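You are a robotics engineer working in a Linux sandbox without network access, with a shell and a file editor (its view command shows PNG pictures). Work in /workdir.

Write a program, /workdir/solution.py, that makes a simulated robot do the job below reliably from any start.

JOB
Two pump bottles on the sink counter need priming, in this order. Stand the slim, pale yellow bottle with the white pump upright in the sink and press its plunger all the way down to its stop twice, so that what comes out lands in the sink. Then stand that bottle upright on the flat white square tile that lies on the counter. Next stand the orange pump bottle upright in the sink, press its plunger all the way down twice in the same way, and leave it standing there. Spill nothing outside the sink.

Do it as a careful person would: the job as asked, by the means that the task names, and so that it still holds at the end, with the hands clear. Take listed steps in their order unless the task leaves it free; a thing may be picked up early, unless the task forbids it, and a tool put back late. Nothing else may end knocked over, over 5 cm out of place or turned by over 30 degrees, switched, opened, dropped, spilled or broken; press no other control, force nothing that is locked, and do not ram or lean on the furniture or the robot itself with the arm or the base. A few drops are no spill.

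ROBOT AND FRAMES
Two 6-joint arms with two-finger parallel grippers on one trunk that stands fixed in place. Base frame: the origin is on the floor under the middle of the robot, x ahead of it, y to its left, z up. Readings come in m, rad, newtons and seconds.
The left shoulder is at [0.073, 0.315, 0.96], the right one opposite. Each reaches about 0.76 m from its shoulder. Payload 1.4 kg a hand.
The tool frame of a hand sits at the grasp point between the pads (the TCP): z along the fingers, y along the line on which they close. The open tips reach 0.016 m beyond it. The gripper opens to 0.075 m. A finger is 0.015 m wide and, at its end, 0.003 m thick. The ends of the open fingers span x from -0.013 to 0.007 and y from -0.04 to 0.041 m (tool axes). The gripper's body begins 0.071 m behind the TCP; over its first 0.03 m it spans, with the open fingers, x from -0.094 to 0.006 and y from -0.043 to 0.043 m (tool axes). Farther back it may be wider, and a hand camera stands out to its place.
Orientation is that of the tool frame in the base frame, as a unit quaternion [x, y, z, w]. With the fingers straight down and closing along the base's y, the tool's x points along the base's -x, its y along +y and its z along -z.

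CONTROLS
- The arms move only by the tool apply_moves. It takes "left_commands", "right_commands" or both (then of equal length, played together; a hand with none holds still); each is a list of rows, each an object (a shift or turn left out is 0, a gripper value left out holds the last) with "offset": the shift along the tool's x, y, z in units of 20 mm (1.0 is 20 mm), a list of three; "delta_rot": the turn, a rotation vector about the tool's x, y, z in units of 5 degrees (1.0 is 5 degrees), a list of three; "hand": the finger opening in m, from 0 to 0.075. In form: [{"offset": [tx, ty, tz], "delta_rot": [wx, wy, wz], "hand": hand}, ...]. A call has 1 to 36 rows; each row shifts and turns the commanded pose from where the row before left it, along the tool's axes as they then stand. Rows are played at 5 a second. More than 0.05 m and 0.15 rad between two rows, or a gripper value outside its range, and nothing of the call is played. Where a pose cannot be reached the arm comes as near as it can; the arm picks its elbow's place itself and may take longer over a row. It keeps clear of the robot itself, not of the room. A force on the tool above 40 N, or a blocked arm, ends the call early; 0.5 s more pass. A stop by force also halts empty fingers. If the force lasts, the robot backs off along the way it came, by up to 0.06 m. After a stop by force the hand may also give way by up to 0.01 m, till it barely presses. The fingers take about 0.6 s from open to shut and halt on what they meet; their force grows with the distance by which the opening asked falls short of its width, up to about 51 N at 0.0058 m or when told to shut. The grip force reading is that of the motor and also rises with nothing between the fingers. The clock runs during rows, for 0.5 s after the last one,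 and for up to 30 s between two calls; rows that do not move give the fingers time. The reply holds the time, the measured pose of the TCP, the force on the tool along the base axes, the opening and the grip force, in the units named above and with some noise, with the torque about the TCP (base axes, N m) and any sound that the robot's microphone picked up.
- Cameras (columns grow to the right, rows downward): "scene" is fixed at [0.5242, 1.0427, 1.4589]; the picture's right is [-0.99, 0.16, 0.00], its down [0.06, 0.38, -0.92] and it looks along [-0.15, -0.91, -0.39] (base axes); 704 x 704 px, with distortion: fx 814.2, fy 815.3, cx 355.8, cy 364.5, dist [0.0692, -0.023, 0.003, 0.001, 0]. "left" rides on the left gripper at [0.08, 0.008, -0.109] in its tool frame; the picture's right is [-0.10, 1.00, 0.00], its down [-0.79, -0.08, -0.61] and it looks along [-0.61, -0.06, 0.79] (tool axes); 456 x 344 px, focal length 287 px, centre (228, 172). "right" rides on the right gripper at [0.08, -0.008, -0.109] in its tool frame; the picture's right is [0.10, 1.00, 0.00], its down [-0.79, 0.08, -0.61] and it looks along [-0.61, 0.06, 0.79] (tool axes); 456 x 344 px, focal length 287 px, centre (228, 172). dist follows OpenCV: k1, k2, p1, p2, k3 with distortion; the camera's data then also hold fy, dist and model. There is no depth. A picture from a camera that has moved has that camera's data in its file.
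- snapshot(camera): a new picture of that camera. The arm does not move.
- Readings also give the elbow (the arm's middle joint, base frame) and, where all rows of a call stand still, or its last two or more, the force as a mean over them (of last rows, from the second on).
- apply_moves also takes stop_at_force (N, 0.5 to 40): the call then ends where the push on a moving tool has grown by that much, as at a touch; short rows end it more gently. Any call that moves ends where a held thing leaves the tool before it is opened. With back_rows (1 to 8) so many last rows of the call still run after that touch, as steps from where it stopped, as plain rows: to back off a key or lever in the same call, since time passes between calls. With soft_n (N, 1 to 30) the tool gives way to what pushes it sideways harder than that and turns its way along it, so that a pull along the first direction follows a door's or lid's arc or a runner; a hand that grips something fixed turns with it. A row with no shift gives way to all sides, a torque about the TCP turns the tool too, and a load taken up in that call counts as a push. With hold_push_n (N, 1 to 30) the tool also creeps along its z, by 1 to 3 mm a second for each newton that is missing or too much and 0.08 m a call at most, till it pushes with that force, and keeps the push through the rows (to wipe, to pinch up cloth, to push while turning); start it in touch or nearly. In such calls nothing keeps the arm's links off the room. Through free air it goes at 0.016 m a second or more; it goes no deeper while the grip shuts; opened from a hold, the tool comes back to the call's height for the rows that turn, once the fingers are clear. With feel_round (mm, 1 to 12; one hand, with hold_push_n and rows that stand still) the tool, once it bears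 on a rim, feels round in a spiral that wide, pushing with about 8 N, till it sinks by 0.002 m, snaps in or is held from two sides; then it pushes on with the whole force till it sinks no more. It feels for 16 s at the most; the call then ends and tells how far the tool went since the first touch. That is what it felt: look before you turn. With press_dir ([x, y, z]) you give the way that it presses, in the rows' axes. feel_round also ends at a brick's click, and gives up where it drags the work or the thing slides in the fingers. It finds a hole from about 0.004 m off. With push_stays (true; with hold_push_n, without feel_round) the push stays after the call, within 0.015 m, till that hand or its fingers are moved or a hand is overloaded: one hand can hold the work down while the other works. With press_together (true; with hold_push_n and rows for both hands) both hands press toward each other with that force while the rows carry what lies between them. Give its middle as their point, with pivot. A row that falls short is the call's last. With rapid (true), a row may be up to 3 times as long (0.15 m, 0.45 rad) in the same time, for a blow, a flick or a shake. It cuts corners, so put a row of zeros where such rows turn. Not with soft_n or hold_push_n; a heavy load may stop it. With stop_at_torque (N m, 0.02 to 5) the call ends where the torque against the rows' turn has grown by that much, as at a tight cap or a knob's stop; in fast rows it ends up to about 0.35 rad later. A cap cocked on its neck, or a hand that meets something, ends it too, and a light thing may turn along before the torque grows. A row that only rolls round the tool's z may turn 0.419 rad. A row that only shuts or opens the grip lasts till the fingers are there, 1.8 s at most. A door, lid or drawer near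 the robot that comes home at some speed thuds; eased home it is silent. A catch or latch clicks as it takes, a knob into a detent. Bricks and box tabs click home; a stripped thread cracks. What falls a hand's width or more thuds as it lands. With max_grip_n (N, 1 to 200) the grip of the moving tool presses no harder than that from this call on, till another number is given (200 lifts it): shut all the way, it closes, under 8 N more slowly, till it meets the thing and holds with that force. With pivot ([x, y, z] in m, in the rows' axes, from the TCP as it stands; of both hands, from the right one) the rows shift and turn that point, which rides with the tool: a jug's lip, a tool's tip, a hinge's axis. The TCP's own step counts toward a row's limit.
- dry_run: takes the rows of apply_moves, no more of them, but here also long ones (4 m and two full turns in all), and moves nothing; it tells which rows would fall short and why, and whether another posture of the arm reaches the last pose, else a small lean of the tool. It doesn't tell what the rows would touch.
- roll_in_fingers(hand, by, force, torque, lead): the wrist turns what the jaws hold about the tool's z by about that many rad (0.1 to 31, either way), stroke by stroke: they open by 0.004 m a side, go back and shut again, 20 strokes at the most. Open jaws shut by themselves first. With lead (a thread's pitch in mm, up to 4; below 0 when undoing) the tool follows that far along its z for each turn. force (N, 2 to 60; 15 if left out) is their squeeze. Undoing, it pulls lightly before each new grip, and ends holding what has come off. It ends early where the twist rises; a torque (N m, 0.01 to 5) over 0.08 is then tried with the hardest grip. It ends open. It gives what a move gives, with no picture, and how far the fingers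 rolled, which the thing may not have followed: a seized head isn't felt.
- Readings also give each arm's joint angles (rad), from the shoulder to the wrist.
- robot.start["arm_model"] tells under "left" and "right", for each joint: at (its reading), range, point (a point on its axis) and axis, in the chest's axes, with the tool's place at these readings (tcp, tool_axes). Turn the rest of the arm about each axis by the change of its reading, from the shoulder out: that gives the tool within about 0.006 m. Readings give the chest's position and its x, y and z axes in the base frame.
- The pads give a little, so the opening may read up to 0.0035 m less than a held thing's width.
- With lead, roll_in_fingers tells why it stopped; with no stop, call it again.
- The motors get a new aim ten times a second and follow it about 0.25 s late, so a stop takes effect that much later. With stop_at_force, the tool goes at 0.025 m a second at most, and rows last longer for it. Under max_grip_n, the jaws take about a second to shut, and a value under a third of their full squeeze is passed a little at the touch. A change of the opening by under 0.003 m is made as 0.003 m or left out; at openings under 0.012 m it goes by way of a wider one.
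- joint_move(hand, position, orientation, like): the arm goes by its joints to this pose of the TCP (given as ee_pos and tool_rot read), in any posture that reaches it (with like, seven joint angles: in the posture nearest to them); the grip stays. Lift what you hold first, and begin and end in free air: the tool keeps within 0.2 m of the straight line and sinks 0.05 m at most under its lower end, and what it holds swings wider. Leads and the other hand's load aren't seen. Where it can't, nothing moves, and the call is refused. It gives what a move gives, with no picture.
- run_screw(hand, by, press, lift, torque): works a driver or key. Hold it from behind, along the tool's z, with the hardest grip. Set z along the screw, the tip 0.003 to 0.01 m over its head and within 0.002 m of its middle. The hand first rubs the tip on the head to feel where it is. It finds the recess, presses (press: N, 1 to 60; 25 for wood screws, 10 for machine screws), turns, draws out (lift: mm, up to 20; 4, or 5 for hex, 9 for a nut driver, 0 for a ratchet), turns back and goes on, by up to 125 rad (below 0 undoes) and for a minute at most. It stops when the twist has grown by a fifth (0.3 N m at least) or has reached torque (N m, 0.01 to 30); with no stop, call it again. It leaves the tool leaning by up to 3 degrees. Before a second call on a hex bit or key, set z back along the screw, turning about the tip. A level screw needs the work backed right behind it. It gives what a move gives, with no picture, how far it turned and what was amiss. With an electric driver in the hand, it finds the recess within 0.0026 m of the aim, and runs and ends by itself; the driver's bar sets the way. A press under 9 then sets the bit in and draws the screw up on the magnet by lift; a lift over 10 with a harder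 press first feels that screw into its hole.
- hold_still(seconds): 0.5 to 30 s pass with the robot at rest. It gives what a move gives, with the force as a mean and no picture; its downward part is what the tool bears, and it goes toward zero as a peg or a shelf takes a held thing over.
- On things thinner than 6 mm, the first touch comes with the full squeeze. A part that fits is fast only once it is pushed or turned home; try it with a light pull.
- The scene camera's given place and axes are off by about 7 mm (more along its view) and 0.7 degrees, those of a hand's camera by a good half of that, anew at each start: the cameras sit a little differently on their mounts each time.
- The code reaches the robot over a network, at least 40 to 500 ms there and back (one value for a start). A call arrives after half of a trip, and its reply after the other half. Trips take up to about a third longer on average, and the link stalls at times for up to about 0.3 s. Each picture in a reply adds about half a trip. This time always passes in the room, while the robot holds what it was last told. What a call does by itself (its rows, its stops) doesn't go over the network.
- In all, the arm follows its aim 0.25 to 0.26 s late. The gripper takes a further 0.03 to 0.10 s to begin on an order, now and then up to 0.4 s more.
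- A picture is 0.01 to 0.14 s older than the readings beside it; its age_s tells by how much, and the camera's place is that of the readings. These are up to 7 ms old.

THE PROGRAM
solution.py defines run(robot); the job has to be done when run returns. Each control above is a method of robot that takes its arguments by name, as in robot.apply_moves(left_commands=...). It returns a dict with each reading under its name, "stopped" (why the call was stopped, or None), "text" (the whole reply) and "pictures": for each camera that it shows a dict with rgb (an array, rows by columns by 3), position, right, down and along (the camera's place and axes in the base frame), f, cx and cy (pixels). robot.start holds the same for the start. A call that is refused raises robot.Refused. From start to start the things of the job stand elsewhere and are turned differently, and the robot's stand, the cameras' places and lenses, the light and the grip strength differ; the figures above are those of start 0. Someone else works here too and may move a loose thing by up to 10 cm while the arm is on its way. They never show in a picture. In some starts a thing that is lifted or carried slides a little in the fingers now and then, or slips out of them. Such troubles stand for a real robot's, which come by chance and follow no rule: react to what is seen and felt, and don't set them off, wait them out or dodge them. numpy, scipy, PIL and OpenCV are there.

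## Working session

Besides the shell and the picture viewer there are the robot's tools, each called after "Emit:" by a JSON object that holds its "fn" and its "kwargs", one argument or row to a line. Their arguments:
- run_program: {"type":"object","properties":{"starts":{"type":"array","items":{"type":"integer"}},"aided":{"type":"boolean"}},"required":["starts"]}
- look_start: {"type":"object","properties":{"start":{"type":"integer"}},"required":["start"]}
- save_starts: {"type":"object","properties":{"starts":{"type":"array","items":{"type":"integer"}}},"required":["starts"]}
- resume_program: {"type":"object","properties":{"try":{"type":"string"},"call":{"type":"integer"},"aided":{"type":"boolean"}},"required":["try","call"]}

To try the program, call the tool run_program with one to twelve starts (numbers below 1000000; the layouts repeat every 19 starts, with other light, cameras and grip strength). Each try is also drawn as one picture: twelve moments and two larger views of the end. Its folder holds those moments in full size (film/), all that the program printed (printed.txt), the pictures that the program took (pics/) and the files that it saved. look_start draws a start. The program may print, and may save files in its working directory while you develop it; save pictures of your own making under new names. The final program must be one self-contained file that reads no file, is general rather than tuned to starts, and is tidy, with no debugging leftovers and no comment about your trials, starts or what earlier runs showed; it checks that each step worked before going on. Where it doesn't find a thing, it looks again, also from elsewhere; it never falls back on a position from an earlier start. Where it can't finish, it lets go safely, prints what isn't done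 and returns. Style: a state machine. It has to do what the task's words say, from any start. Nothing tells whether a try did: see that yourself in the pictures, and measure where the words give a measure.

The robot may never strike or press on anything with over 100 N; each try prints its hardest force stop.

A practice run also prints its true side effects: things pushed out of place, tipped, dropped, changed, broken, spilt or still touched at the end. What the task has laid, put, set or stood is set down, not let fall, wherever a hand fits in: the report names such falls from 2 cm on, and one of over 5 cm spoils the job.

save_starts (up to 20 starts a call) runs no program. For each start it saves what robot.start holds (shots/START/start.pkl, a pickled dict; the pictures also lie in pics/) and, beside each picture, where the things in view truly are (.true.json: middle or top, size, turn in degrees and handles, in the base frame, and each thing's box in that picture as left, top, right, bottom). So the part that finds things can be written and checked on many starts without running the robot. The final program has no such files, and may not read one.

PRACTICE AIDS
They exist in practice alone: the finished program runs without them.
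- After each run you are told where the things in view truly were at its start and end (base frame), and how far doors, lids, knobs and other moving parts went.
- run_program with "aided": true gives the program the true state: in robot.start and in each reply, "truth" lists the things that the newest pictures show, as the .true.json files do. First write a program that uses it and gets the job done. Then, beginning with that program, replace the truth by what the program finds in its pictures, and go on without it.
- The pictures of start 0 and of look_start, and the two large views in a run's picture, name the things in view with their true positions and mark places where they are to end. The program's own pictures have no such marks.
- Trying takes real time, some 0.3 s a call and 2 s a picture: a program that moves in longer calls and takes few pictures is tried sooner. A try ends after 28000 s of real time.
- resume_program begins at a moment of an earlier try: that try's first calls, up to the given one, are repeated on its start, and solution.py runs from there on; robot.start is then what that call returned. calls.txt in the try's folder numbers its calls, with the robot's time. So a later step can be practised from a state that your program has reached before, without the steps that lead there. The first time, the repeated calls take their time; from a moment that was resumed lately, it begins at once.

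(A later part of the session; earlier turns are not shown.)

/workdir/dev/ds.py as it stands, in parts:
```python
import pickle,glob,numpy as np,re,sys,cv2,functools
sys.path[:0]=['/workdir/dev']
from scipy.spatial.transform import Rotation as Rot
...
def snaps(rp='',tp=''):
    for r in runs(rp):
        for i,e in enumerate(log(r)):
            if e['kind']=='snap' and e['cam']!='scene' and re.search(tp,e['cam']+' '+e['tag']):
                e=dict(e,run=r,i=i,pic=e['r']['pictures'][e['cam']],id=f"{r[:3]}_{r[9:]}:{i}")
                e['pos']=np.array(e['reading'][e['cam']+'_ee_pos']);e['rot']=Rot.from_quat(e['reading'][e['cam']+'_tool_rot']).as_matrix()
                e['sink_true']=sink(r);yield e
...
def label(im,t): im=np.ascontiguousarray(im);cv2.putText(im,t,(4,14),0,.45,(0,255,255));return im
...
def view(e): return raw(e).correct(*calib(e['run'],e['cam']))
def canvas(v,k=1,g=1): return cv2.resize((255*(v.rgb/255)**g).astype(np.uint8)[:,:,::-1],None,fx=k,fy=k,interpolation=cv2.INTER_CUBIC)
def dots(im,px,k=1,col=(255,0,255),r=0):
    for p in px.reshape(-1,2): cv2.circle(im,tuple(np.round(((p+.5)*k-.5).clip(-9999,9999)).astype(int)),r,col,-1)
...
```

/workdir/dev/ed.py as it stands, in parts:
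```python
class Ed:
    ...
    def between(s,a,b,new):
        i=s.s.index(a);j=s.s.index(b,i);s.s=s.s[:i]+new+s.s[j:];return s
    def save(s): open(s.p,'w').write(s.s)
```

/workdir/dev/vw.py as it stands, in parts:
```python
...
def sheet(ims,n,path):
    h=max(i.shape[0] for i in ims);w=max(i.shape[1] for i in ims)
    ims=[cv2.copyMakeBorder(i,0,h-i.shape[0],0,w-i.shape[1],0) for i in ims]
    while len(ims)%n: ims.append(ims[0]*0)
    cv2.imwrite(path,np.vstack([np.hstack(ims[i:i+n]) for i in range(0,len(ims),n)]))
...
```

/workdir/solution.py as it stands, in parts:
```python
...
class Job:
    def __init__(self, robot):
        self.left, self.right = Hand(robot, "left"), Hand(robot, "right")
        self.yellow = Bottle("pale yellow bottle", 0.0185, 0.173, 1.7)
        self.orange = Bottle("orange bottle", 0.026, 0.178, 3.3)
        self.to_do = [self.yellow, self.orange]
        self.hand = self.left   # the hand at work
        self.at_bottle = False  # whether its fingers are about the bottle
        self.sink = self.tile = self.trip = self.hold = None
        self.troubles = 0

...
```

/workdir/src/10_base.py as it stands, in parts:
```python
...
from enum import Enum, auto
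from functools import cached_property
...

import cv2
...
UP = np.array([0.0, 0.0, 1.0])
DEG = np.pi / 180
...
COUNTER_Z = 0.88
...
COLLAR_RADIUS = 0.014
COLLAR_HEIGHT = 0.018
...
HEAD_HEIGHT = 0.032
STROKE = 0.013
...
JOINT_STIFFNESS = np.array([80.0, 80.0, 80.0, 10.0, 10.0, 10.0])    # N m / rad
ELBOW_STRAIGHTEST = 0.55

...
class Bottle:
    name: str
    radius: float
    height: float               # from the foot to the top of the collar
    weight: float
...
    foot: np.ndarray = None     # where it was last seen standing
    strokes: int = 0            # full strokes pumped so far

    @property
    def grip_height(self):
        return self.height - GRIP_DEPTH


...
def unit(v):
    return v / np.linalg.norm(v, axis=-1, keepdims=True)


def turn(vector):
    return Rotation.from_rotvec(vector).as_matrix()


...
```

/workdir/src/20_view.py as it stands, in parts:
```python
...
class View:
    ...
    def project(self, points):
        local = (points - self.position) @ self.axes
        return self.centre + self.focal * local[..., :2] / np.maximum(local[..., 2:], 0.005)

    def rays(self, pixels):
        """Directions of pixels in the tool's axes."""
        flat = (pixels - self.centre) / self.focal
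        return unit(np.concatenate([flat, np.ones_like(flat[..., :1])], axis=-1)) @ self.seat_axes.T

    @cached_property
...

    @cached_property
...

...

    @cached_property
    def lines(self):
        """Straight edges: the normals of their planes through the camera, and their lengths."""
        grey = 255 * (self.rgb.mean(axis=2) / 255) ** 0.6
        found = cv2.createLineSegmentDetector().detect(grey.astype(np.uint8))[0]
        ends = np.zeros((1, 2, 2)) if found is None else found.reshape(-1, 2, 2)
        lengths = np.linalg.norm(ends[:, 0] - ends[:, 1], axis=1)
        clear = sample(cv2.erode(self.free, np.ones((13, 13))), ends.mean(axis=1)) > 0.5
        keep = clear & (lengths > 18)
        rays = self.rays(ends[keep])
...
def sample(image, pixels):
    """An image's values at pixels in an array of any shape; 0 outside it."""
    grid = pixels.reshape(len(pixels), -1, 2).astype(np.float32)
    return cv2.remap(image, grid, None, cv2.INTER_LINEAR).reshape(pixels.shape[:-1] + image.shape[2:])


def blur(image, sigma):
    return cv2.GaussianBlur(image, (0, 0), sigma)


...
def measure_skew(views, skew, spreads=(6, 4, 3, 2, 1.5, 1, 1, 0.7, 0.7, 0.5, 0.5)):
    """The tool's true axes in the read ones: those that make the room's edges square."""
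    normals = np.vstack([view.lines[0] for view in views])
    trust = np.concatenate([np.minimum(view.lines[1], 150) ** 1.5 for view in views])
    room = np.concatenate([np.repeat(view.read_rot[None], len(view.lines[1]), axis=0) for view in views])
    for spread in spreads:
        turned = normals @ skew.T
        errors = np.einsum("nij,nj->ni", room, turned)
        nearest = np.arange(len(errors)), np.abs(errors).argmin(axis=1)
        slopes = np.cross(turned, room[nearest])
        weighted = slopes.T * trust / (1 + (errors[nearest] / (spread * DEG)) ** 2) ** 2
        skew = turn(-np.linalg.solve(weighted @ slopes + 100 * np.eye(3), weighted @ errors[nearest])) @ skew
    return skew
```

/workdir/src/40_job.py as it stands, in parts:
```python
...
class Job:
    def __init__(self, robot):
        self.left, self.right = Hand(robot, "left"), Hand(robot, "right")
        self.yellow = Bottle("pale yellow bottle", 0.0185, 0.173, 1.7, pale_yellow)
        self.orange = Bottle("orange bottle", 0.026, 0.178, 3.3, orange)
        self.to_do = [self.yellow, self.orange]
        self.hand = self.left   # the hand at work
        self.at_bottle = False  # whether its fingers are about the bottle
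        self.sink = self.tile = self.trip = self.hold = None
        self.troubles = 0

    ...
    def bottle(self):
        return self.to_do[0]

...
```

```bash
cd /workdir && python - <<'E'
import sys;sys.path.insert(0,'/workdir/dev');from ed import Ed
e=Ed('src/20_view.py')
e.sub('''    @cached_property
    def lines''','''    @cached_property
    def tints(self):
        """Redness and yellowness of each pixel, relative to the picture's whites."""
        logs = np.log(blur(self.rgb, 1.0) + 12)
        tints = logs[..., :2] - logs[..., 1:]
        palest = logs.min(axis=2)
        return np.moveaxis(tints - np.median(tints[palest >= np.percentile(palest, 80)], axis=0), 2, 0)

    @cached_property
    def shades(self):
        """Brightness and two colour differences, in which edges are sought."""
        return blur(self.rgb, 0.7) @ np.float32([[0.3, 1.2, 0.8], [0.5, -1.2, 0.8], [0.2, 0.0, -1.6]])

    def edge_profiles(self, points, tangents, offsets):
        """The normals of an outline in the picture, and the contrast across it at some offsets."""
        pixels = self.project(points)
        along = unit(self.project(points + 1e-4 * tangents) - pixels)
        normals = along[..., ::-1] * [1, -1]
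        grid = pixels[..., None, :] + offsets[:, None] * normals[..., None, :]
        before, after = (np.mean([sample(self.shades, grid + (side * normals + slide * along)[..., None, :])
                                  for slide in (-1.5, 0.0, 1.5)], axis=0) for side in (-0.7, 0.7))
        level = (before + after)[..., 0].mean(axis=-1, keepdims=True) / 2 + 40
        return normals, np.linalg.norm(after - before, axis=-1) / level * (sample(self.free, grid) > 0.99)

    @cached_property
    def lines''').save()
e=Ed('src/10_base.py')
e.sub("    weight: float\n","    weight: float\n    colour: Callable            # how much a pixel's tints look like it, from 0 to 1\n")
e.sub("import cached_property\n","import cached_property\nfrom typing import Callable\n")
e.sub("HEAD_HEIGHT =","STEM_RADIUS = 0.0039\nHEAD_RADIUS = 0.0118\nHEAD_HEIGHT =").save()
Ed('src/40_job.py').sub("0.173, 1.7)","0.173, 1.7, pale_yellow)").sub("0.178, 3.3)","0.178, 3.3, orange)").save()
E
cat > src/22_bottles.py <<'E'
# ----------------------------------------------------------------- bottles

def ramp(value, low, high):
    return np.clip((value - low) / (high - low), 0.0, 1.0)


def pale_yellow(red, yellow):
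    return ramp(np.minimum(yellow - 1.5 * red, yellow + 2 * red), 0.025, 0.085) * ramp(yellow, 0.6, 0.45)


def orange(red, yellow):
    return ramp(red, 0.08, 0.2) * ramp(yellow, 0.2, 0.5)


def best_on_grid(score, centre, spans, steps, rounds=3):
    """The best-scoring point about a centre and its score, on ever finer grids."""
    spans, steps = np.array(spans, float), np.array(steps, float)
    for _ in range(rounds):
        ticks = [np.arange(-count, count + 1) for count in np.round(spans / steps)]
        grid = centre + np.stack(np.meshgrid(*ticks), axis=-1).reshape(-1, len(steps)) * steps
        scores = np.concatenate([score(part) for part in np.array_split(grid, 1 + len(grid) // 2000)])
        centre, spans, steps = grid[np.argmax(scores)], steps * (spans > 0), steps / 3
    return centre, scores.max()


def colour_match(view, bottle, axis=UP, length=None):
    """A score for places of the foot: the bottle's colour inside its outline, and not around it."""
    colour = np.dstack([bottle.colour(*view.tints) * view.free, view.free]).astype(np.float32)
    top, radius = bottle.height, bottle.radius
    rows = np.linspace(top - 0.032, top - (length or top - 0.008), 9)
    patches = [(0.6, [(side * radius, 0.0, row) for side in (-0.75, 0.0, 0.75) for row in rows]),
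               (0.4, [(side, COLLAR_RADIUS, top - COLLAR_HEIGHT - down)
                      for side in (-0.007, 0.0, 0.007) for down in (0.003, 0.009)]),
               (-0.35, [(1.3 * radius, 0.0, row) for row in rows]),
               (-0.35, [(-1.3 * radius, 0.0, row) for row in rows]),
               (-0.5, [(side, COLLAR_RADIUS, top - COLLAR_HEIGHT + up)
                       for side in (-0.007, 0.0, 0.007) for up in (0.004, 0.011)]),
               (-0.15, [(side * radius, radius, -0.006) for side in (-0.5, 0.0, 0.5)])]

    def score(feet):
        side = unit(np.cross(feet - view.position, axis))
        frames = np.stack([side, np.cross(side, axis), np.broadcast_to(axis, side.shape)], axis=1)
        total = 0.0
        for weight, patch in patches:
            coloured, seen = sample(colour, view.project(feet[:, None] + np.array(patch) @ frames)).mean(axis=1).T
            total = total + weight * coloured / np.maximum(seen, 0.3)
        return total
    return score


def bottle_outline(bottle, top, axis, eye, with_head):
    """Points and tangents of the edges that a bottle shows to an eye."""
    side = unit(np.cross(top - eye, axis))
    frame = np.array([np.cross(side, axis), side, axis])
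    distance, _, eye_height = frame @ (eye - top)
    full, foot = bottle.radius, -bottle.height
    walls = [(-0.002, COLLAR_RADIUS, -0.017, COLLAR_RADIUS),    # from a height and radius to another
             (-0.023, 0.01 + 0.21 * full, -0.03, 0.93 * full),
             (-0.031, 0.935 * full, -0.042, full),
             (-0.044, full, foot + 0.006, full)]
    rims = [(-COLLAR_HEIGHT, COLLAR_RADIUS, 0.0), (foot + 0.001, 0.92 * full, 0.0),
            (0.0, COLLAR_RADIUS - 0.001, np.pi if eye_height > 0 else 0.0)]
    if with_head:
        walls += [(0.014, STEM_RADIUS, 0.006, STEM_RADIUS), (0.028, HEAD_RADIUS, 0.022, HEAD_RADIUS)]
    points, tangents = [], []
    for high, high_radius, low, low_radius in walls:
        slope = (high_radius - low_radius) / (high - low)
        for height in np.arange(high, low - 1e-6, -0.002):
            radius = low_radius + slope * (height - low)
            cos = np.clip((radius - slope * (height - eye_height)) / distance, -1.0, 1.0)
            for sin in np.sqrt(1 - cos ** 2) * np.array([-1, 1]):
                points.append([radius * cos, radius * sin, height])
                tangents.append([slope * cos, slope * sin, 1.0])
    for height, radius, middle in rims:
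        for angle in middle + np.arcsin(np.linspace(-0.85, 0.85, 14)):
            points.append([radius * np.cos(angle), radius * np.sin(angle), height])
            tangents.append([-np.sin(angle), np.cos(angle), 0.0])
    return top + np.array(points) @ frame, np.array(tangents) @ frame


def nearest_edges(view, points, tangents, reach):
    """For each point of an outline: its normal, the offset of the likeliest edge and a weight."""
    offsets = np.arange(-3 * reach - 1, 3 * reach + 1.1, 0.25)
    normals, contrast = view.edge_profiles(points, tangents, offsets)
    middle = contrast[:, 1:-1]
    peaks = (middle > contrast[:, :-2]) & (middle >= contrast[:, 2:]) & (contrast[:, :-2] * contrast[:, 2:] > 0)
    strength = middle ** 2 / (middle ** 2 + FAINT_EDGE ** 2)
    weights = peaks * strength / (1 + (offsets[1:-1] / reach) ** 2)
    best = np.argmax(weights * np.sqrt(middle), axis=1)
    return normals, offsets[1:-1][best], weights[np.arange(len(best)), best]


def fit_outline(view, bottle, foot, axis, sway, with_head=False):
    """Snap a bottle's outline to the picture's edges. Gives foot, axis and the share of edges found."""
    top, lean = foot + bottle.height * axis, np.zeros(3)
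    prior = np.diag(np.r_[np.full(3, 0.02), np.full(3, sway)] ** -2.0)
    for reach in (4, 3, 2, 2, 1.5, 1, 1, 1):
        points, tangents = bottle_outline(bottle, top, turn(lean) @ axis, view.position, with_head)
        normals, offsets, weights = nearest_edges(view, points, tangents, reach)
        pixels = view.project(points)
        slopes = np.einsum("nij,nj->ni", view.project(points[:, None] + 1e-5 * np.eye(3)) - pixels[:, None], normals)
        slopes = np.hstack([slopes, np.cross(points - top, slopes)]) / 1e-5
        weighted = slopes.T * weights ** 2
        step = np.linalg.solve(weighted @ slopes + prior, weighted @ offsets - prior[:, 3:] @ lean)
        top, lean = top + step[:3], lean + step[3:]
    axis = turn(lean) @ axis
    return top - bottle.height * axis, axis, weights.sum() / max(sample(view.free, pixels).sum(), 40)


E
sed -i 's/^ELBOW_STRAIGHTEST = 0.55/&\n\nFAINT_EDGE = 0.02   # contrast at which an edge counts by half/' src/10_base.py
cat > dev/tb.py <<'E'
import sys,time;sys.path.insert(0,'/workdir/dev');from ds import *
ims=[];rng=np.random.default_rng(0);f=lambda v,k=1000,d=1:'['+' '.join(f'{x*k:5.{d}f}' for x in v)+']'
for e in snaps(sys.argv[1],sys.argv[2]):
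    y='yellow' in e['bottle'];b=S.Bottle('b',*((.0185,.173,1.7,S.pale_yellow) if y else (.026,.178,3.3,S.orange)));foot,ax=bottle(e,y);v=view(e)
    if ax[2]<.9: continue
    t0=time.time();held='hold' in e['tag'] or 'carry' in e['tag'];tops=[]
    for k in range(3):
        c,sc=S.best_on_grid(S.colour_match(v,b,ax,.045 if foot[2]<.8 and not held else .09),foot+rng.normal(0,.004,3),[.015]*3,[.005]*3,2)
        F,A,q=S.fit_outline(v,b,c,ax,np.radians(2 if held else .3),'press' not in e['tag']);tops.append(F+A*b.height)
    top=foot+ax*b.height;d=top-v.position;d[2]=0;d=S.unit(d);B=np.array([d,np.cross(S.UP,d),S.UP])
    print(e['id'],e['cam'][0],e['tag'][-14:].ljust(14),f"L{e['load']:3.0f} col{sc:.2f}",f(B@(c-foot),d=0),'top',f(B@(tops[-1]-top)),'ax',f((B@(A-ax))[:2],57.3),f'q{q:.2f} sd{np.ptp(tops,axis=0).max()*1000:.1f} {(time.time()-t0)/3:.2f}s')
    im=canvas(v,2,.7);P,T=S.bottle_outline(b,tops[-1],A,v.position,True);n,o,w=S.nearest_edges(v,P,T,1);px=v.project(P)
    dots(im,px[w>.4],2,(0,200,0),1);dots(im,px[w<=.4],2,(0,0,255),1);u=int(np.clip(v.project(tops[-1])[0]*2,135,777))
    ims.append(label(im[:520,u-135:u+135][::-1,::-1],e['id']))
sheet(ims[:28],7,'v/a.png')
E
python dev/tb.py start30 'sight|hold|pump'
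```

```text
008_30:17 l r/sight_bottle L  0 col0.90 [    5    -2     6] top [  0.4  -0.8   5.7] ax [ -0.2   0.0] q0.73 sd0.2 0.03s
008_30:19 l r/sight_bottle L  0 col0.96 [    7    -4     2] top [  0.8  -3.3   5.7] ax [  0.2   0.2] q0.72 sd1.1 0.03s
008_30:25 l r/sight_bottle L  0 col0.91 [   22    -6     2] top [  4.8  -4.5   5.6] ax [  0.2   0.5] q0.67 sd2.1 0.03s
008_30:27 l r/sight_bottle L  0 col0.91 [   22    -5     1] top [  1.9  -4.3   5.8] ax [  0.2   0.2] q0.71 sd3.6 0.03s
008_30:30 l ick/check_hold L  2 col0.89 [   15    -6     4] top [  8.5  -5.4   5.1] ax [  0.1   0.1] q0.58 sd9.2 0.03s
008_30:33 l own/check_hold L  2 col0.98 [    7    -8     4] top [ 16.0  -6.6   2.6] ax [  1.7  -0.1] q0.55 sd10.6 0.03s
008_30:41 l n/sight_bottle L  0 col1.00 [   22    -9    -1] top [ 19.0  -8.0  -0.3] ax [  0.1   0.5] q0.38 sd1.2 0.03s
008_30:48 l pump           L  0 col1.00 [    9    -5     3] top [  6.5  -4.6   5.2] ax [  0.1   0.0] q0.71 sd0.1 0.03s
008_30:50 l pump/press     L -1 col1.00 [    7    -6     4] top [  5.8  -5.6   4.8] ax [  0.1   0.0] q0.70 sd0.0 0.03s
008_30:57 l pump/press     L-19 col1.00 [    7    -7    -7] top [ -0.1  -6.4  -1.2] ax [  0.1   0.1] q0.72 sd1.5 0.03s
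008_30:61 l pump/press     L-31 col1.00 [   17   -11   -25] top [ -3.4  -8.2 -11.1] ax [  0.2   0.2] q0.70 sd1.4 0.03s
008_30:71 l pump           L  0 col1.00 [    6    -4     4] top [  6.9  -3.3   4.4] ax [  0.1   0.4] q0.69 sd0.0 0.03s
008_30:73 l pump/press     L -1 col1.00 [   29    -9   -14] top [  6.7  -6.1   3.4] ax [  0.1   0.0] q0.71 sd0.3 0.03s
008_30:80 l pump/press     L-19 col1.00 [   13   -10   -13] top [ -1.9  -7.1  -3.0] ax [  0.1   0.1] q0.71 sd3.9 0.03s
008_30:84 l pump/press     L-31 col1.00 [    4    -9   -18] top [ -4.7  -7.0 -12.9] ax [  0.2   0.1] q0.71 sd0.5 0.03s
008_30:93 l p/sight_bottle L  0 col1.00 [   19   -10     2] top [  7.0  -7.1   5.6] ax [  0.3   0.3] q0.60 sd10.3 0.03s
008_30:99 r r/sight_bottle L  0 col0.85 [   11    -1     2] top [  9.1  -2.2   0.6] ax [  0.0  -0.2] q0.42 sd0.3 0.03s
008_30:101 r r/sight_bottle L  0 col0.98 [   -0    -1     4] top [  8.1  -1.8   0.0] ax [  0.1  -0.2] q0.54 sd0.5 0.03s
008_30:107 r r/sight_bottle L  0 col1.00 [   26    -4    -1] top [  8.6  -2.3   0.8] ax [  0.0   0.2] q0.52 sd3.1 0.03s
008_30:110 r ick/check_hold L  2 col0.98 [   17     1    -3] top [ 15.1   0.7  -0.3] ax [ -1.5   0.6] q0.53 sd1.2 0.03s
008_30:118 r own/check_hold L  2 col1.00 [   -2     1    -2] top [  7.3   0.3  -2.5] ax [  1.8   0.5] q0.65 sd14.0 0.03s
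008_30:125 r n/sight_bottle L  0 col0.97 [   26    -2    -4] top [ 22.9  -1.8  -4.7] ax [ -0.2   0.6] q0.61 sd21.0 0.03s
008_30:134 r r/sight_bottle L  0 col0.99 [   16     0    -6] top [  1.0  -3.3  -1.6] ax [ -0.0  -0.2] q0.87 sd0.1 0.03s
008_30:136 r r/sight_bottle L  0 col0.97 [   28     1    -9] top [ 26.0   0.0 -10.4] ax [  0.1  -0.4] q0.52 sd17.9 0.03s
008_30:142 r r/sight_bottle L  0 col0.98 [   24     2    -7] top [ 22.0   1.6  -7.7] ax [ -0.0  -0.2] q0.47 sd1.4 0.03s
008_30:145 r ick/check_hold L  3 col0.99 [   20     2    -7] top [ 22.9   1.3  -8.4] ax [ -0.4  -1.4] q0.56 sd1.6 0.03s
008_30:148 r own/check_hold L  3 col1.00 [   19     1    -8] top [ 20.4   0.2  -7.6] ax [  5.6  -1.2] q0.51 sd9.3 0.03s
008_30:155 r n/sight_bottle L  0 col1.00 [    0     1    -2] top [  2.4   0.9  -1.5] ax [  0.2   0.2] q0.62 sd0.1 0.03s
008_30:163 r pump           L  0 col1.00 [   16    -1   -11] top [  6.5   0.8  -3.7] ax [  0.0  -0.1] q0.74 sd0.1 0.03s
008_30:165 r pump/press     L -1 col1.00 [   13    -1    -8] top [  6.4   0.5  -3.6] ax [  0.1   0.0] q0.71 sd0.1 0.03s
008_30:172 r pump/press     L-19 col1.00 [   11    -1   -15] top [  1.0   0.6  -8.9] ax [  0.1   0.2] q0.67 sd0.2 0.03s
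008_30:176 r pump/press     L-31 col1.00 [   -5    -1   -17] top [ -2.1   0.4 -19.4] ax [  0.1   0.1] q0.61 sd0.1 0.03s
008_30:185 r pump           L  0 col1.00 [   12    -1    -8] top [  5.4   0.6  -4.1] ax [  0.0  -0.1] q0.74 sd0.2 0.03s
008_30:187 r pump/press     L -1 col0.99 [   -1    -2     2] top [  5.9  -1.4  -3.9] ax [  0.0   0.0] q0.70 sd0.2 0.03s
008_30:194 r pump/press     L-19 col1.00 [    5    -2   -14] top [  1.1  -0.5 -11.6] ax [  0.1   0.3] q0.59 sd0.4 0.03s
008_30:198 r pump/press     L-31 col1.00 [   -5    -1   -19] top [ -2.4   0.3 -19.9] ax [  0.1  -0.0] q0.62 sd0.1 0.03s
```

View /workdir/v/a.png

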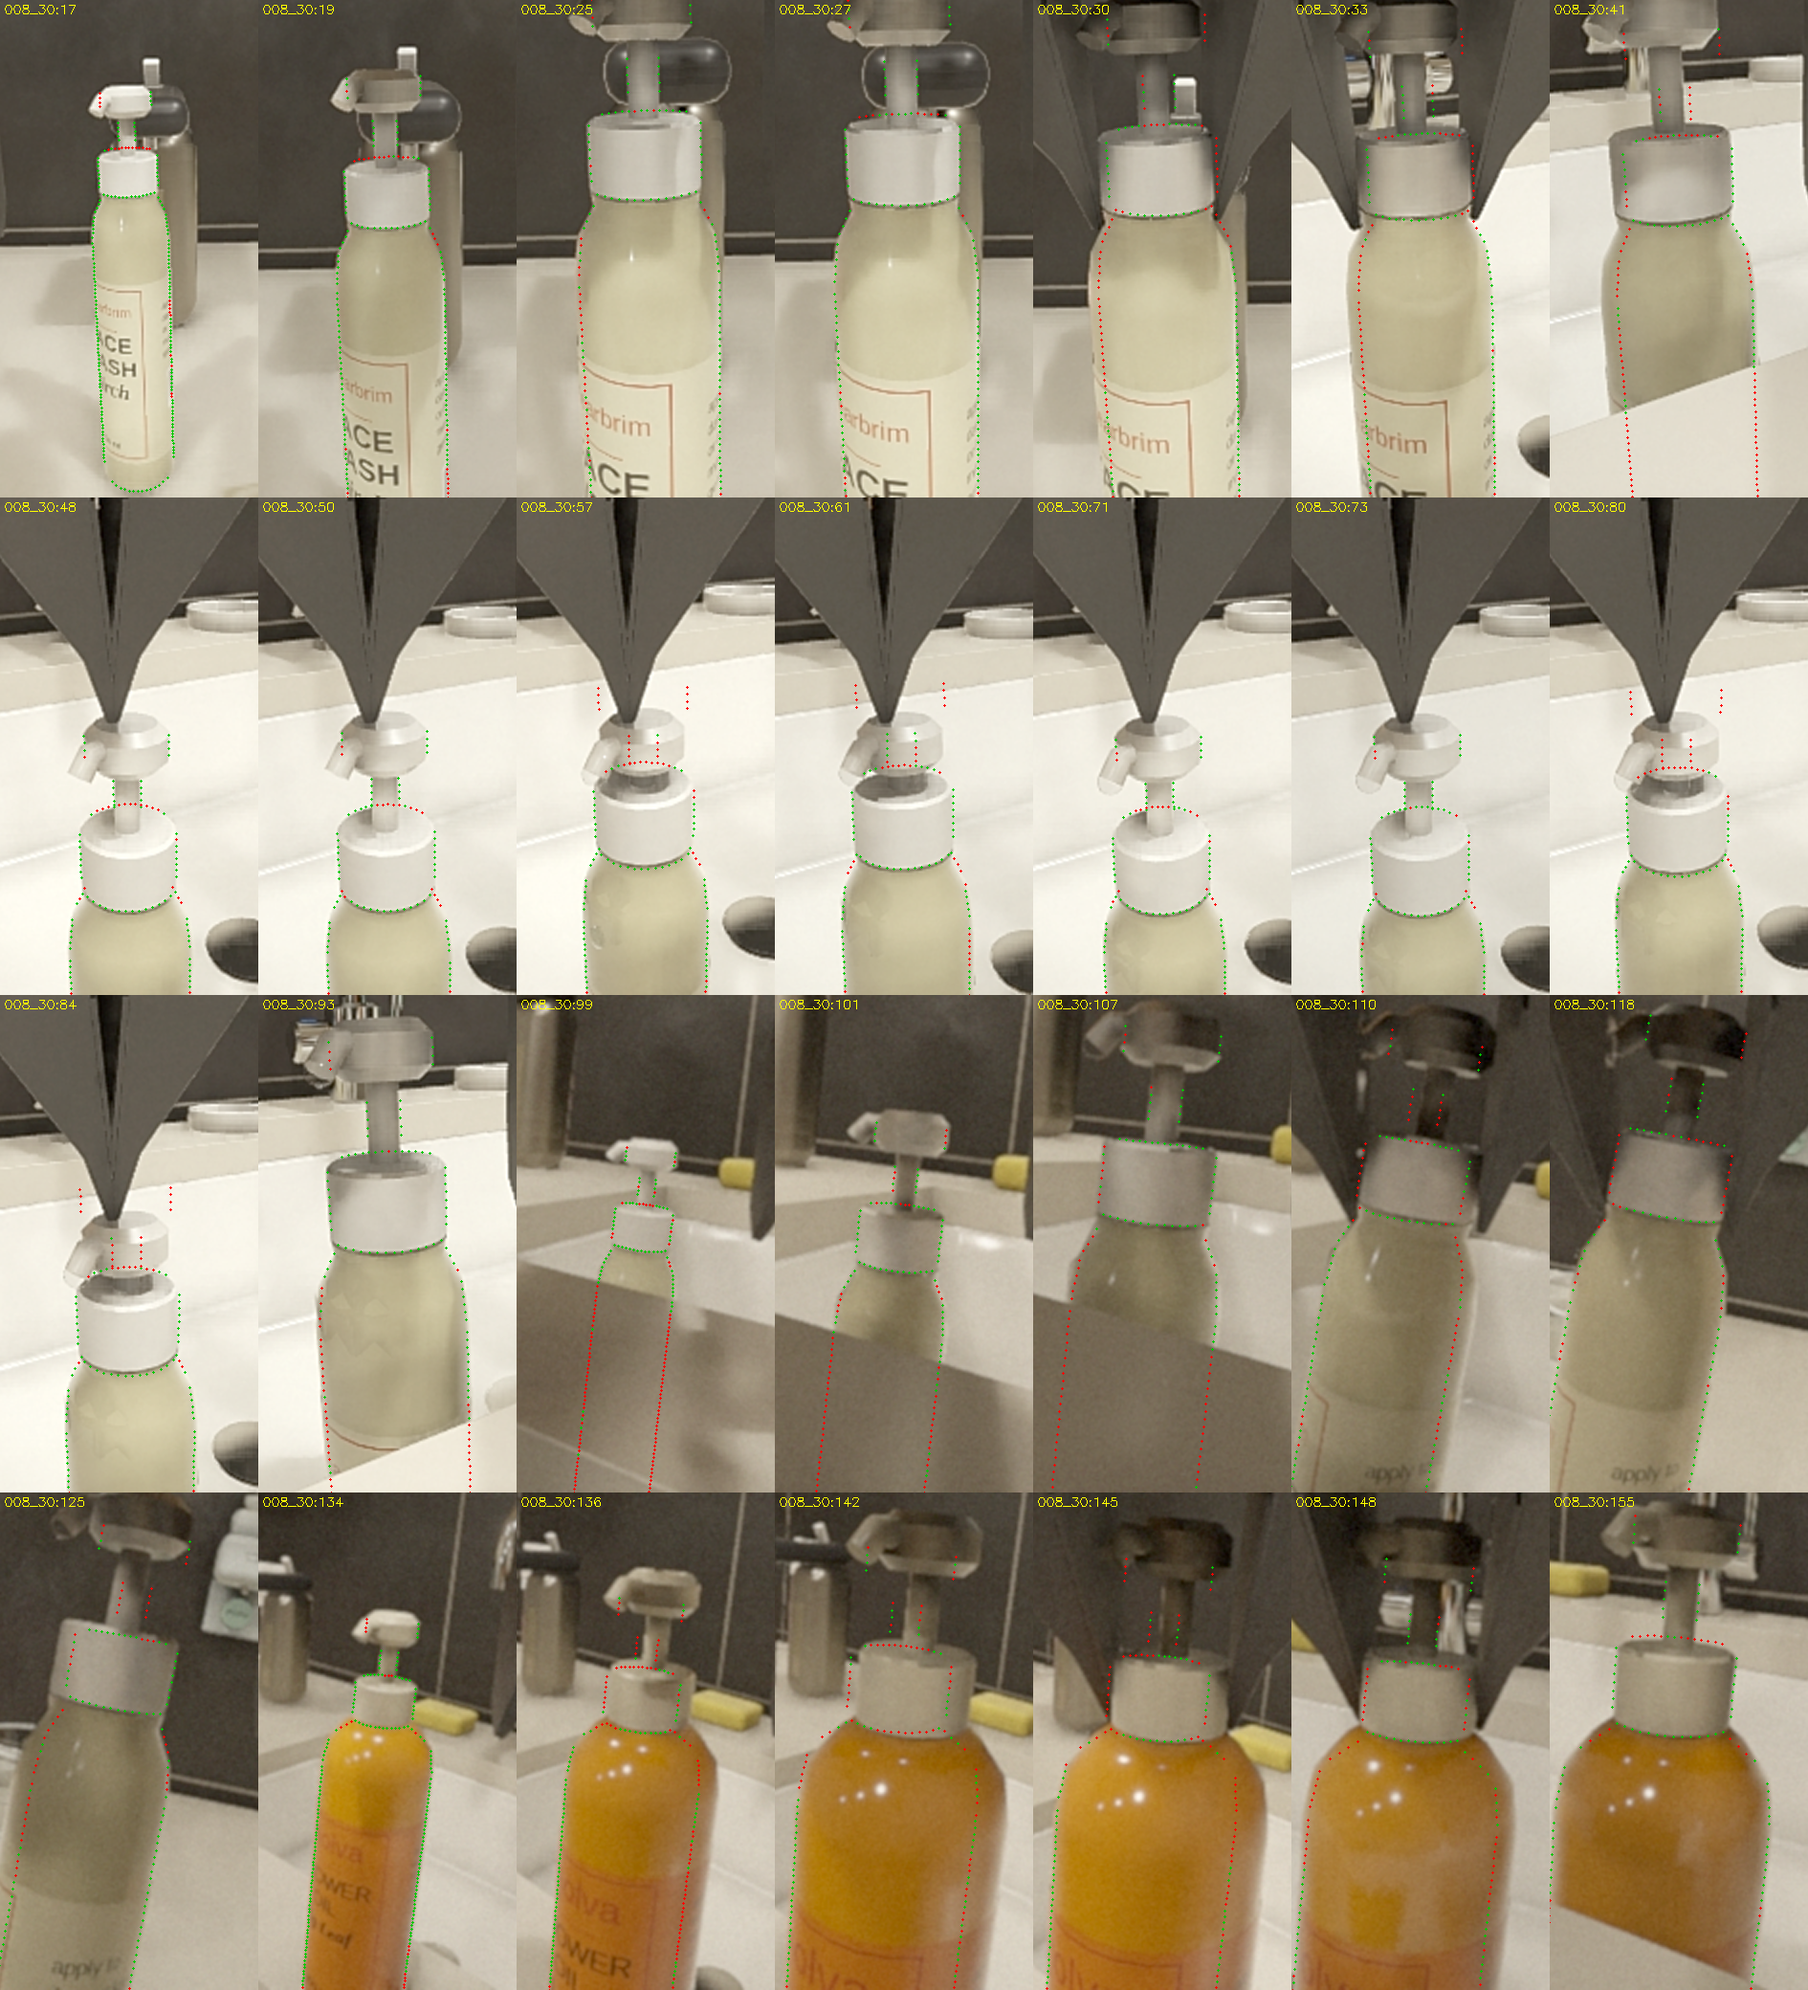

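```bash
cd /workdir && python - <<'E'
import sys;sys.path.insert(0,'/workdir/dev');from ed import Ed
e=Ed('src/20_view.py')
e.sub('''    def edge_profiles(self, points, tangents, offsets):
        """The normals of an outline in the picture, and the contrast across it at some offsets."""
        pixels = self.project(points)
        along = unit(self.project(points + 1e-4 * tangents) - pixels)
''','''    @cached_property
    def grain(self):
        """Each pixel's edge as a vector at twice its angle, of a length from 0 to 1."""
        down, right = np.gradient(self.shades, axis=(0, 1)) / (self.shades[..., :1] + 40)
        doubled = np.dstack([(down ** 2 - right ** 2).sum(axis=2), (-2 * down * right).sum(axis=2)])
        contrast = np.sqrt((down ** 2 + right ** 2).sum(axis=2)) + 1e-6
        return doubled * (self.free / (contrast * (contrast + FAINT_EDGE)))[..., None]

    def trace(self, points, tangents):
        pixels = self.project(points)
        return pixels, unit(self.project(points + 1e-4 * tangents) - pixels)

    def edge_match(self, points, tangents):
        """How well the picture's edges follow an outline, point by point."""
        pixels, along = self.trace(points, tangents)
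        grain, (u, v) = sample(self.grain, pixels), np.moveaxis(along, -1, 0)
        return grain[..., 0] * (u * u - v * v) + grain[..., 1] * 2 * u * v

    def edge_profiles(self, points, tangents, offsets):
        """The normals of an outline in the picture, and the contrast across it at some offsets."""
        pixels, along = self.trace(points, tangents)
''').save()
e=Ed('src/22_bottles.py')
e.sub("strength = middle ** 2 / (middle ** 2 + FAINT_EDGE ** 2)","strength = middle / (middle + FAINT_EDGE)")
e.sub("(4, 3, 2, 2, 1.5, 1, 1, 1)","(2, 2, 1.5, 1, 1, 1)")
e.s+='''def locate_bottle(view, bottle, foot, axis=UP, within=0.012, sway=0.3 * DEG):
    """Foot and axis of a bottle that is expected about there, or None if it is not seen."""
    sunk = foot[2] < COUNTER_Z - 0.08
    colour = colour_match(view, bottle, axis, 0.045 if sunk else 0.09)
    foot, _ = best_on_grid(colour, foot, [within, within, min(within, 0.018)], [0.006] * 3, rounds=1)
    top = foot + bottle.height * axis
    sight = top - view.position
    side = unit(np.cross(sight, axis))
    pixel = np.linalg.norm(sight) / view.focal
    shifts = np.array([sight, pixel * side, pixel * unit(np.cross(side, sight))])
    points, tangents = bottle_outline(bottle, top, axis, view.position)
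    seen = sample(view.free, view.project(points)) > 0.5
    points, tangents = points[seen], tangents[seen]
    leaning = np.outer((points - top) @ axis, side)

    def score(moves):
        shift = moves[:, :3] @ shifts
        edges = view.edge_match(points + shift[:, None] + moves[:, 3:, None] * leaning, tangents)
        return edges.mean(axis=1) + 0.3 * colour(foot + shift)

    if len(points) < 40:
        return None
    move, _ = best_on_grid(score, np.zeros(4), [0.21, 8, 10, 3 * sway], [0.035, 2, 2, 2 * DEG], rounds=2)
    top, axis = top + move[:3] @ shifts, unit(axis + move[3] * side)
    foot, axis, edges = fit_outline(view, bottle, top - bottle.height * axis, axis, sway)
    return foot, axis, edges, colour_match(view, bottle, axis, 0.045)(foot[None])[0]


'''
e.sub("def bottle_outline(bottle, top, axis, eye, with_head)","def bottle_outline(bottle, top, axis, eye)")
e.sub('''    if with_head:
        walls += [(0.014, STEM_RADIUS, 0.006, STEM_RADIUS), (0.028, HEAD_RADIUS, 0.022, HEAD_RADIUS)]
''','')
e.sub('''    walls = [(-0.002, COLLAR_RADIUS, -0.017, COLLAR_RADIUS),    # from a height and radius to another
''','''    walls = [(0.028, HEAD_RADIUS, 0.022, HEAD_RADIUS),  # from a height and radius to another
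             (0.014, STEM_RADIUS, 0.006, STEM_RADIUS),
             (-0.002, COLLAR_RADIUS, -0.017, COLLAR_RADIUS),
''')
e.sub("(-0.023, 0.01 + 0.21 * full, -0.03, 0.93 * full),\n             (-0.031, 0.935 * full, -0.042, full)","(-0.023, 0.0044 + 0.52 * full, -0.029, 0.92 * full),\n             (-0.031, 0.94 * full, -0.041, full)")
e.sub("sway, with_head=False)","sway)").sub("view.position, with_head)","view.position)")
e.sub("        centre, spans, steps = grid[np.argmax(scores)]","        nearness = -1e-4 * np.linalg.norm((grid - centre) / steps, axis=1)\n        centre, spans, steps = grid[np.argmax(scores + nearness)]")
e.save()
e=Ed('dev/tb.py')
e.between("        c,sc=","    top=foot","        F,A,q,sc=S.locate_bottle(v,b,foot+rng.normal(0,.004,3),ax,.018,np.radians(2 if held else .3));tops.append(F+A*b.height)\n")
e.sub("f(B@(c-foot),d=0),","").sub("v.position,True","v.position").save()
E
python dev/tb.py start30 'sight|hold|pump'
```

```text
008_30:17 l r/sight_bottle L  0 col1.00 top [ -4.7  -0.8   5.9] ax [  0.1   0.1] q0.70 sd0.6 0.11s
008_30:19 l r/sight_bottle L  0 col1.00 top [  1.1  -3.3   5.5] ax [  0.2   0.2] q0.65 sd2.2 0.09s
008_30:25 l r/sight_bottle L  0 col1.00 top [  1.3  -4.3   5.6] ax [  0.2   0.2] q0.70 sd0.0 0.09s
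008_30:27 l r/sight_bottle L  0 col1.00 top [  1.2  -4.3   5.0] ax [  0.2   0.1] q0.71 sd0.0 0.08s
008_30:30 l ick/check_hold L  2 col1.00 top [  0.1  -3.5   6.1] ax [  1.3   0.3] q0.72 sd0.0 0.20s
008_30:33 l own/check_hold L  2 col1.00 top [  3.9  -4.3   6.6] ax [  0.4   0.2] q0.72 sd0.0 0.18s
008_30:41 l n/sight_bottle L  0 col1.00 top [  3.1  -5.4   4.9] ax [ -0.0   0.5] q0.64 sd1.5 0.08s
008_30:48 l pump           L  0 col1.00 top [  5.1  -4.6   5.1] ax [  0.0   0.0] q0.69 sd1.5 0.07s
008_30:50 l pump/press     L -1 col1.00 top [  6.4  -5.6   4.3] ax [  0.1   0.0] q0.65 sd0.1 0.06s
008_30:57 l pump/press     L-19 col1.00 top [ -0.0  -6.4  -1.3] ax [  0.1   0.1] q0.58 sd0.1 0.07s
008_30:61 l pump/press     L-31 col1.00 top [ -4.6  -8.2 -11.6] ax [  0.1   0.2] q0.58 sd0.2 0.07s
008_30:71 l pump           L  0 col1.00 top [  5.5  -3.3   4.3] ax [  0.0   0.7] q0.68 sd0.1 0.06s
008_30:73 l pump/press     L -1 col1.00 top [  4.3  -6.0   4.1] ax [ -0.0   0.0] q0.68 sd1.8 0.06s
008_30:80 l pump/press     L-19 col1.00 top [ -2.0  -7.1  -2.9] ax [  0.1   0.1] q0.57 sd0.1 0.07s
008_30:84 l pump/press     L-31 col1.00 top [ -4.2  -7.0 -13.3] ax [  0.1   0.1] q0.54 sd0.2 0.06s
008_30:93 l p/sight_bottle L  0 col1.00 top [  4.2  -6.8   5.8] ax [  0.1   0.0] q0.69 sd0.7 0.08s
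008_30:99 r r/sight_bottle L  0 col0.94 top [ 48.6  -2.2  -8.1] ax [ -0.0   0.8] q0.35 sd17.6 0.10s
008_30:101 r r/sight_bottle L  0 col0.99 top [  7.7  -2.0   0.0] ax [  0.1  -0.7] q0.51 sd0.0 0.08s
008_30:107 r r/sight_bottle L  0 col0.91 top [  5.9  -1.9   1.2] ax [  0.1   0.0] q0.55 sd0.1 0.08s
008_30:110 r ick/check_hold L  2 col0.91 top [ 22.2  -2.3  -0.6] ax [ -0.9   1.6] q0.56 sd14.7 0.17s
008_30:118 r own/check_hold L  2 col1.00 top [  7.8   0.2  -2.5] ax [  1.3   0.6] q0.64 sd0.0 0.18s
008_30:125 r n/sight_bottle L  0 col0.89 top [  6.1   0.3  -2.6] ax [  0.0   0.4] q0.64 sd0.1 0.07s
008_30:134 r r/sight_bottle L  0 col1.00 top [  1.4  -3.4  -1.8] ax [  0.0  -0.3] q0.81 sd0.2 0.11s
008_30:136 r r/sight_bottle L  0 col1.00 top [  0.7  -3.0  -1.3] ax [  0.2  -0.2] q0.77 sd0.3 0.09s
008_30:142 r r/sight_bottle L  0 col1.00 top [  0.7  -2.4  -1.4] ax [  0.3  -0.1] q0.67 sd0.4 0.08s
008_30:145 r ick/check_hold L  3 col1.00 top [  1.5  -1.8  -1.3] ax [  1.8  -0.2] q0.74 sd0.0 0.19s
008_30:148 r own/check_hold L  3 col1.00 top [  2.8  -0.8  -1.4] ax [  1.6  -0.0] q0.70 sd0.0 0.17s
008_30:155 r n/sight_bottle L  0 col1.00 top [  4.6   0.9  -2.3] ax [  0.2   0.6] q0.57 sd0.5 0.08s
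008_30:163 r pump           L  0 col0.95 top [  6.8   0.7  -3.9] ax [ -0.0  -0.5] q0.69 sd0.1 0.06s
008_30:165 r pump/press     L -1 col0.97 top [  6.2   0.4  -3.4] ax [ -0.0   0.0] q0.70 sd0.1 0.06s
008_30:172 r pump/press     L-19 col1.00 top [  2.7   0.9  -9.9] ax [  0.0   1.8] q0.55 sd0.7 0.06s
008_30:176 r pump/press     L-31 col0.99 top [ -2.5   0.5 -19.2] ax [  0.1   0.7] q0.56 sd0.2 0.06s
008_30:185 r pump           L  0 col0.93 top [  5.9   0.7  -4.4] ax [ -0.0  -0.6] q0.69 sd0.7 0.06s
008_30:187 r pump/press     L -1 col0.97 top [  5.8  -1.5  -3.9] ax [ -0.0  -0.6] q0.69 sd0.0 0.06s
008_30:194 r pump/press     L-19 col0.99 top [  1.7  -0.4 -11.9] ax [  0.0   0.7] q0.55 sd0.1 0.07s
008_30:198 r pump/press     L-31 col0.99 top [ -2.4   0.4 -20.0] ax [  0.1   0.6] q0.55 sd0.1 0.06s
```

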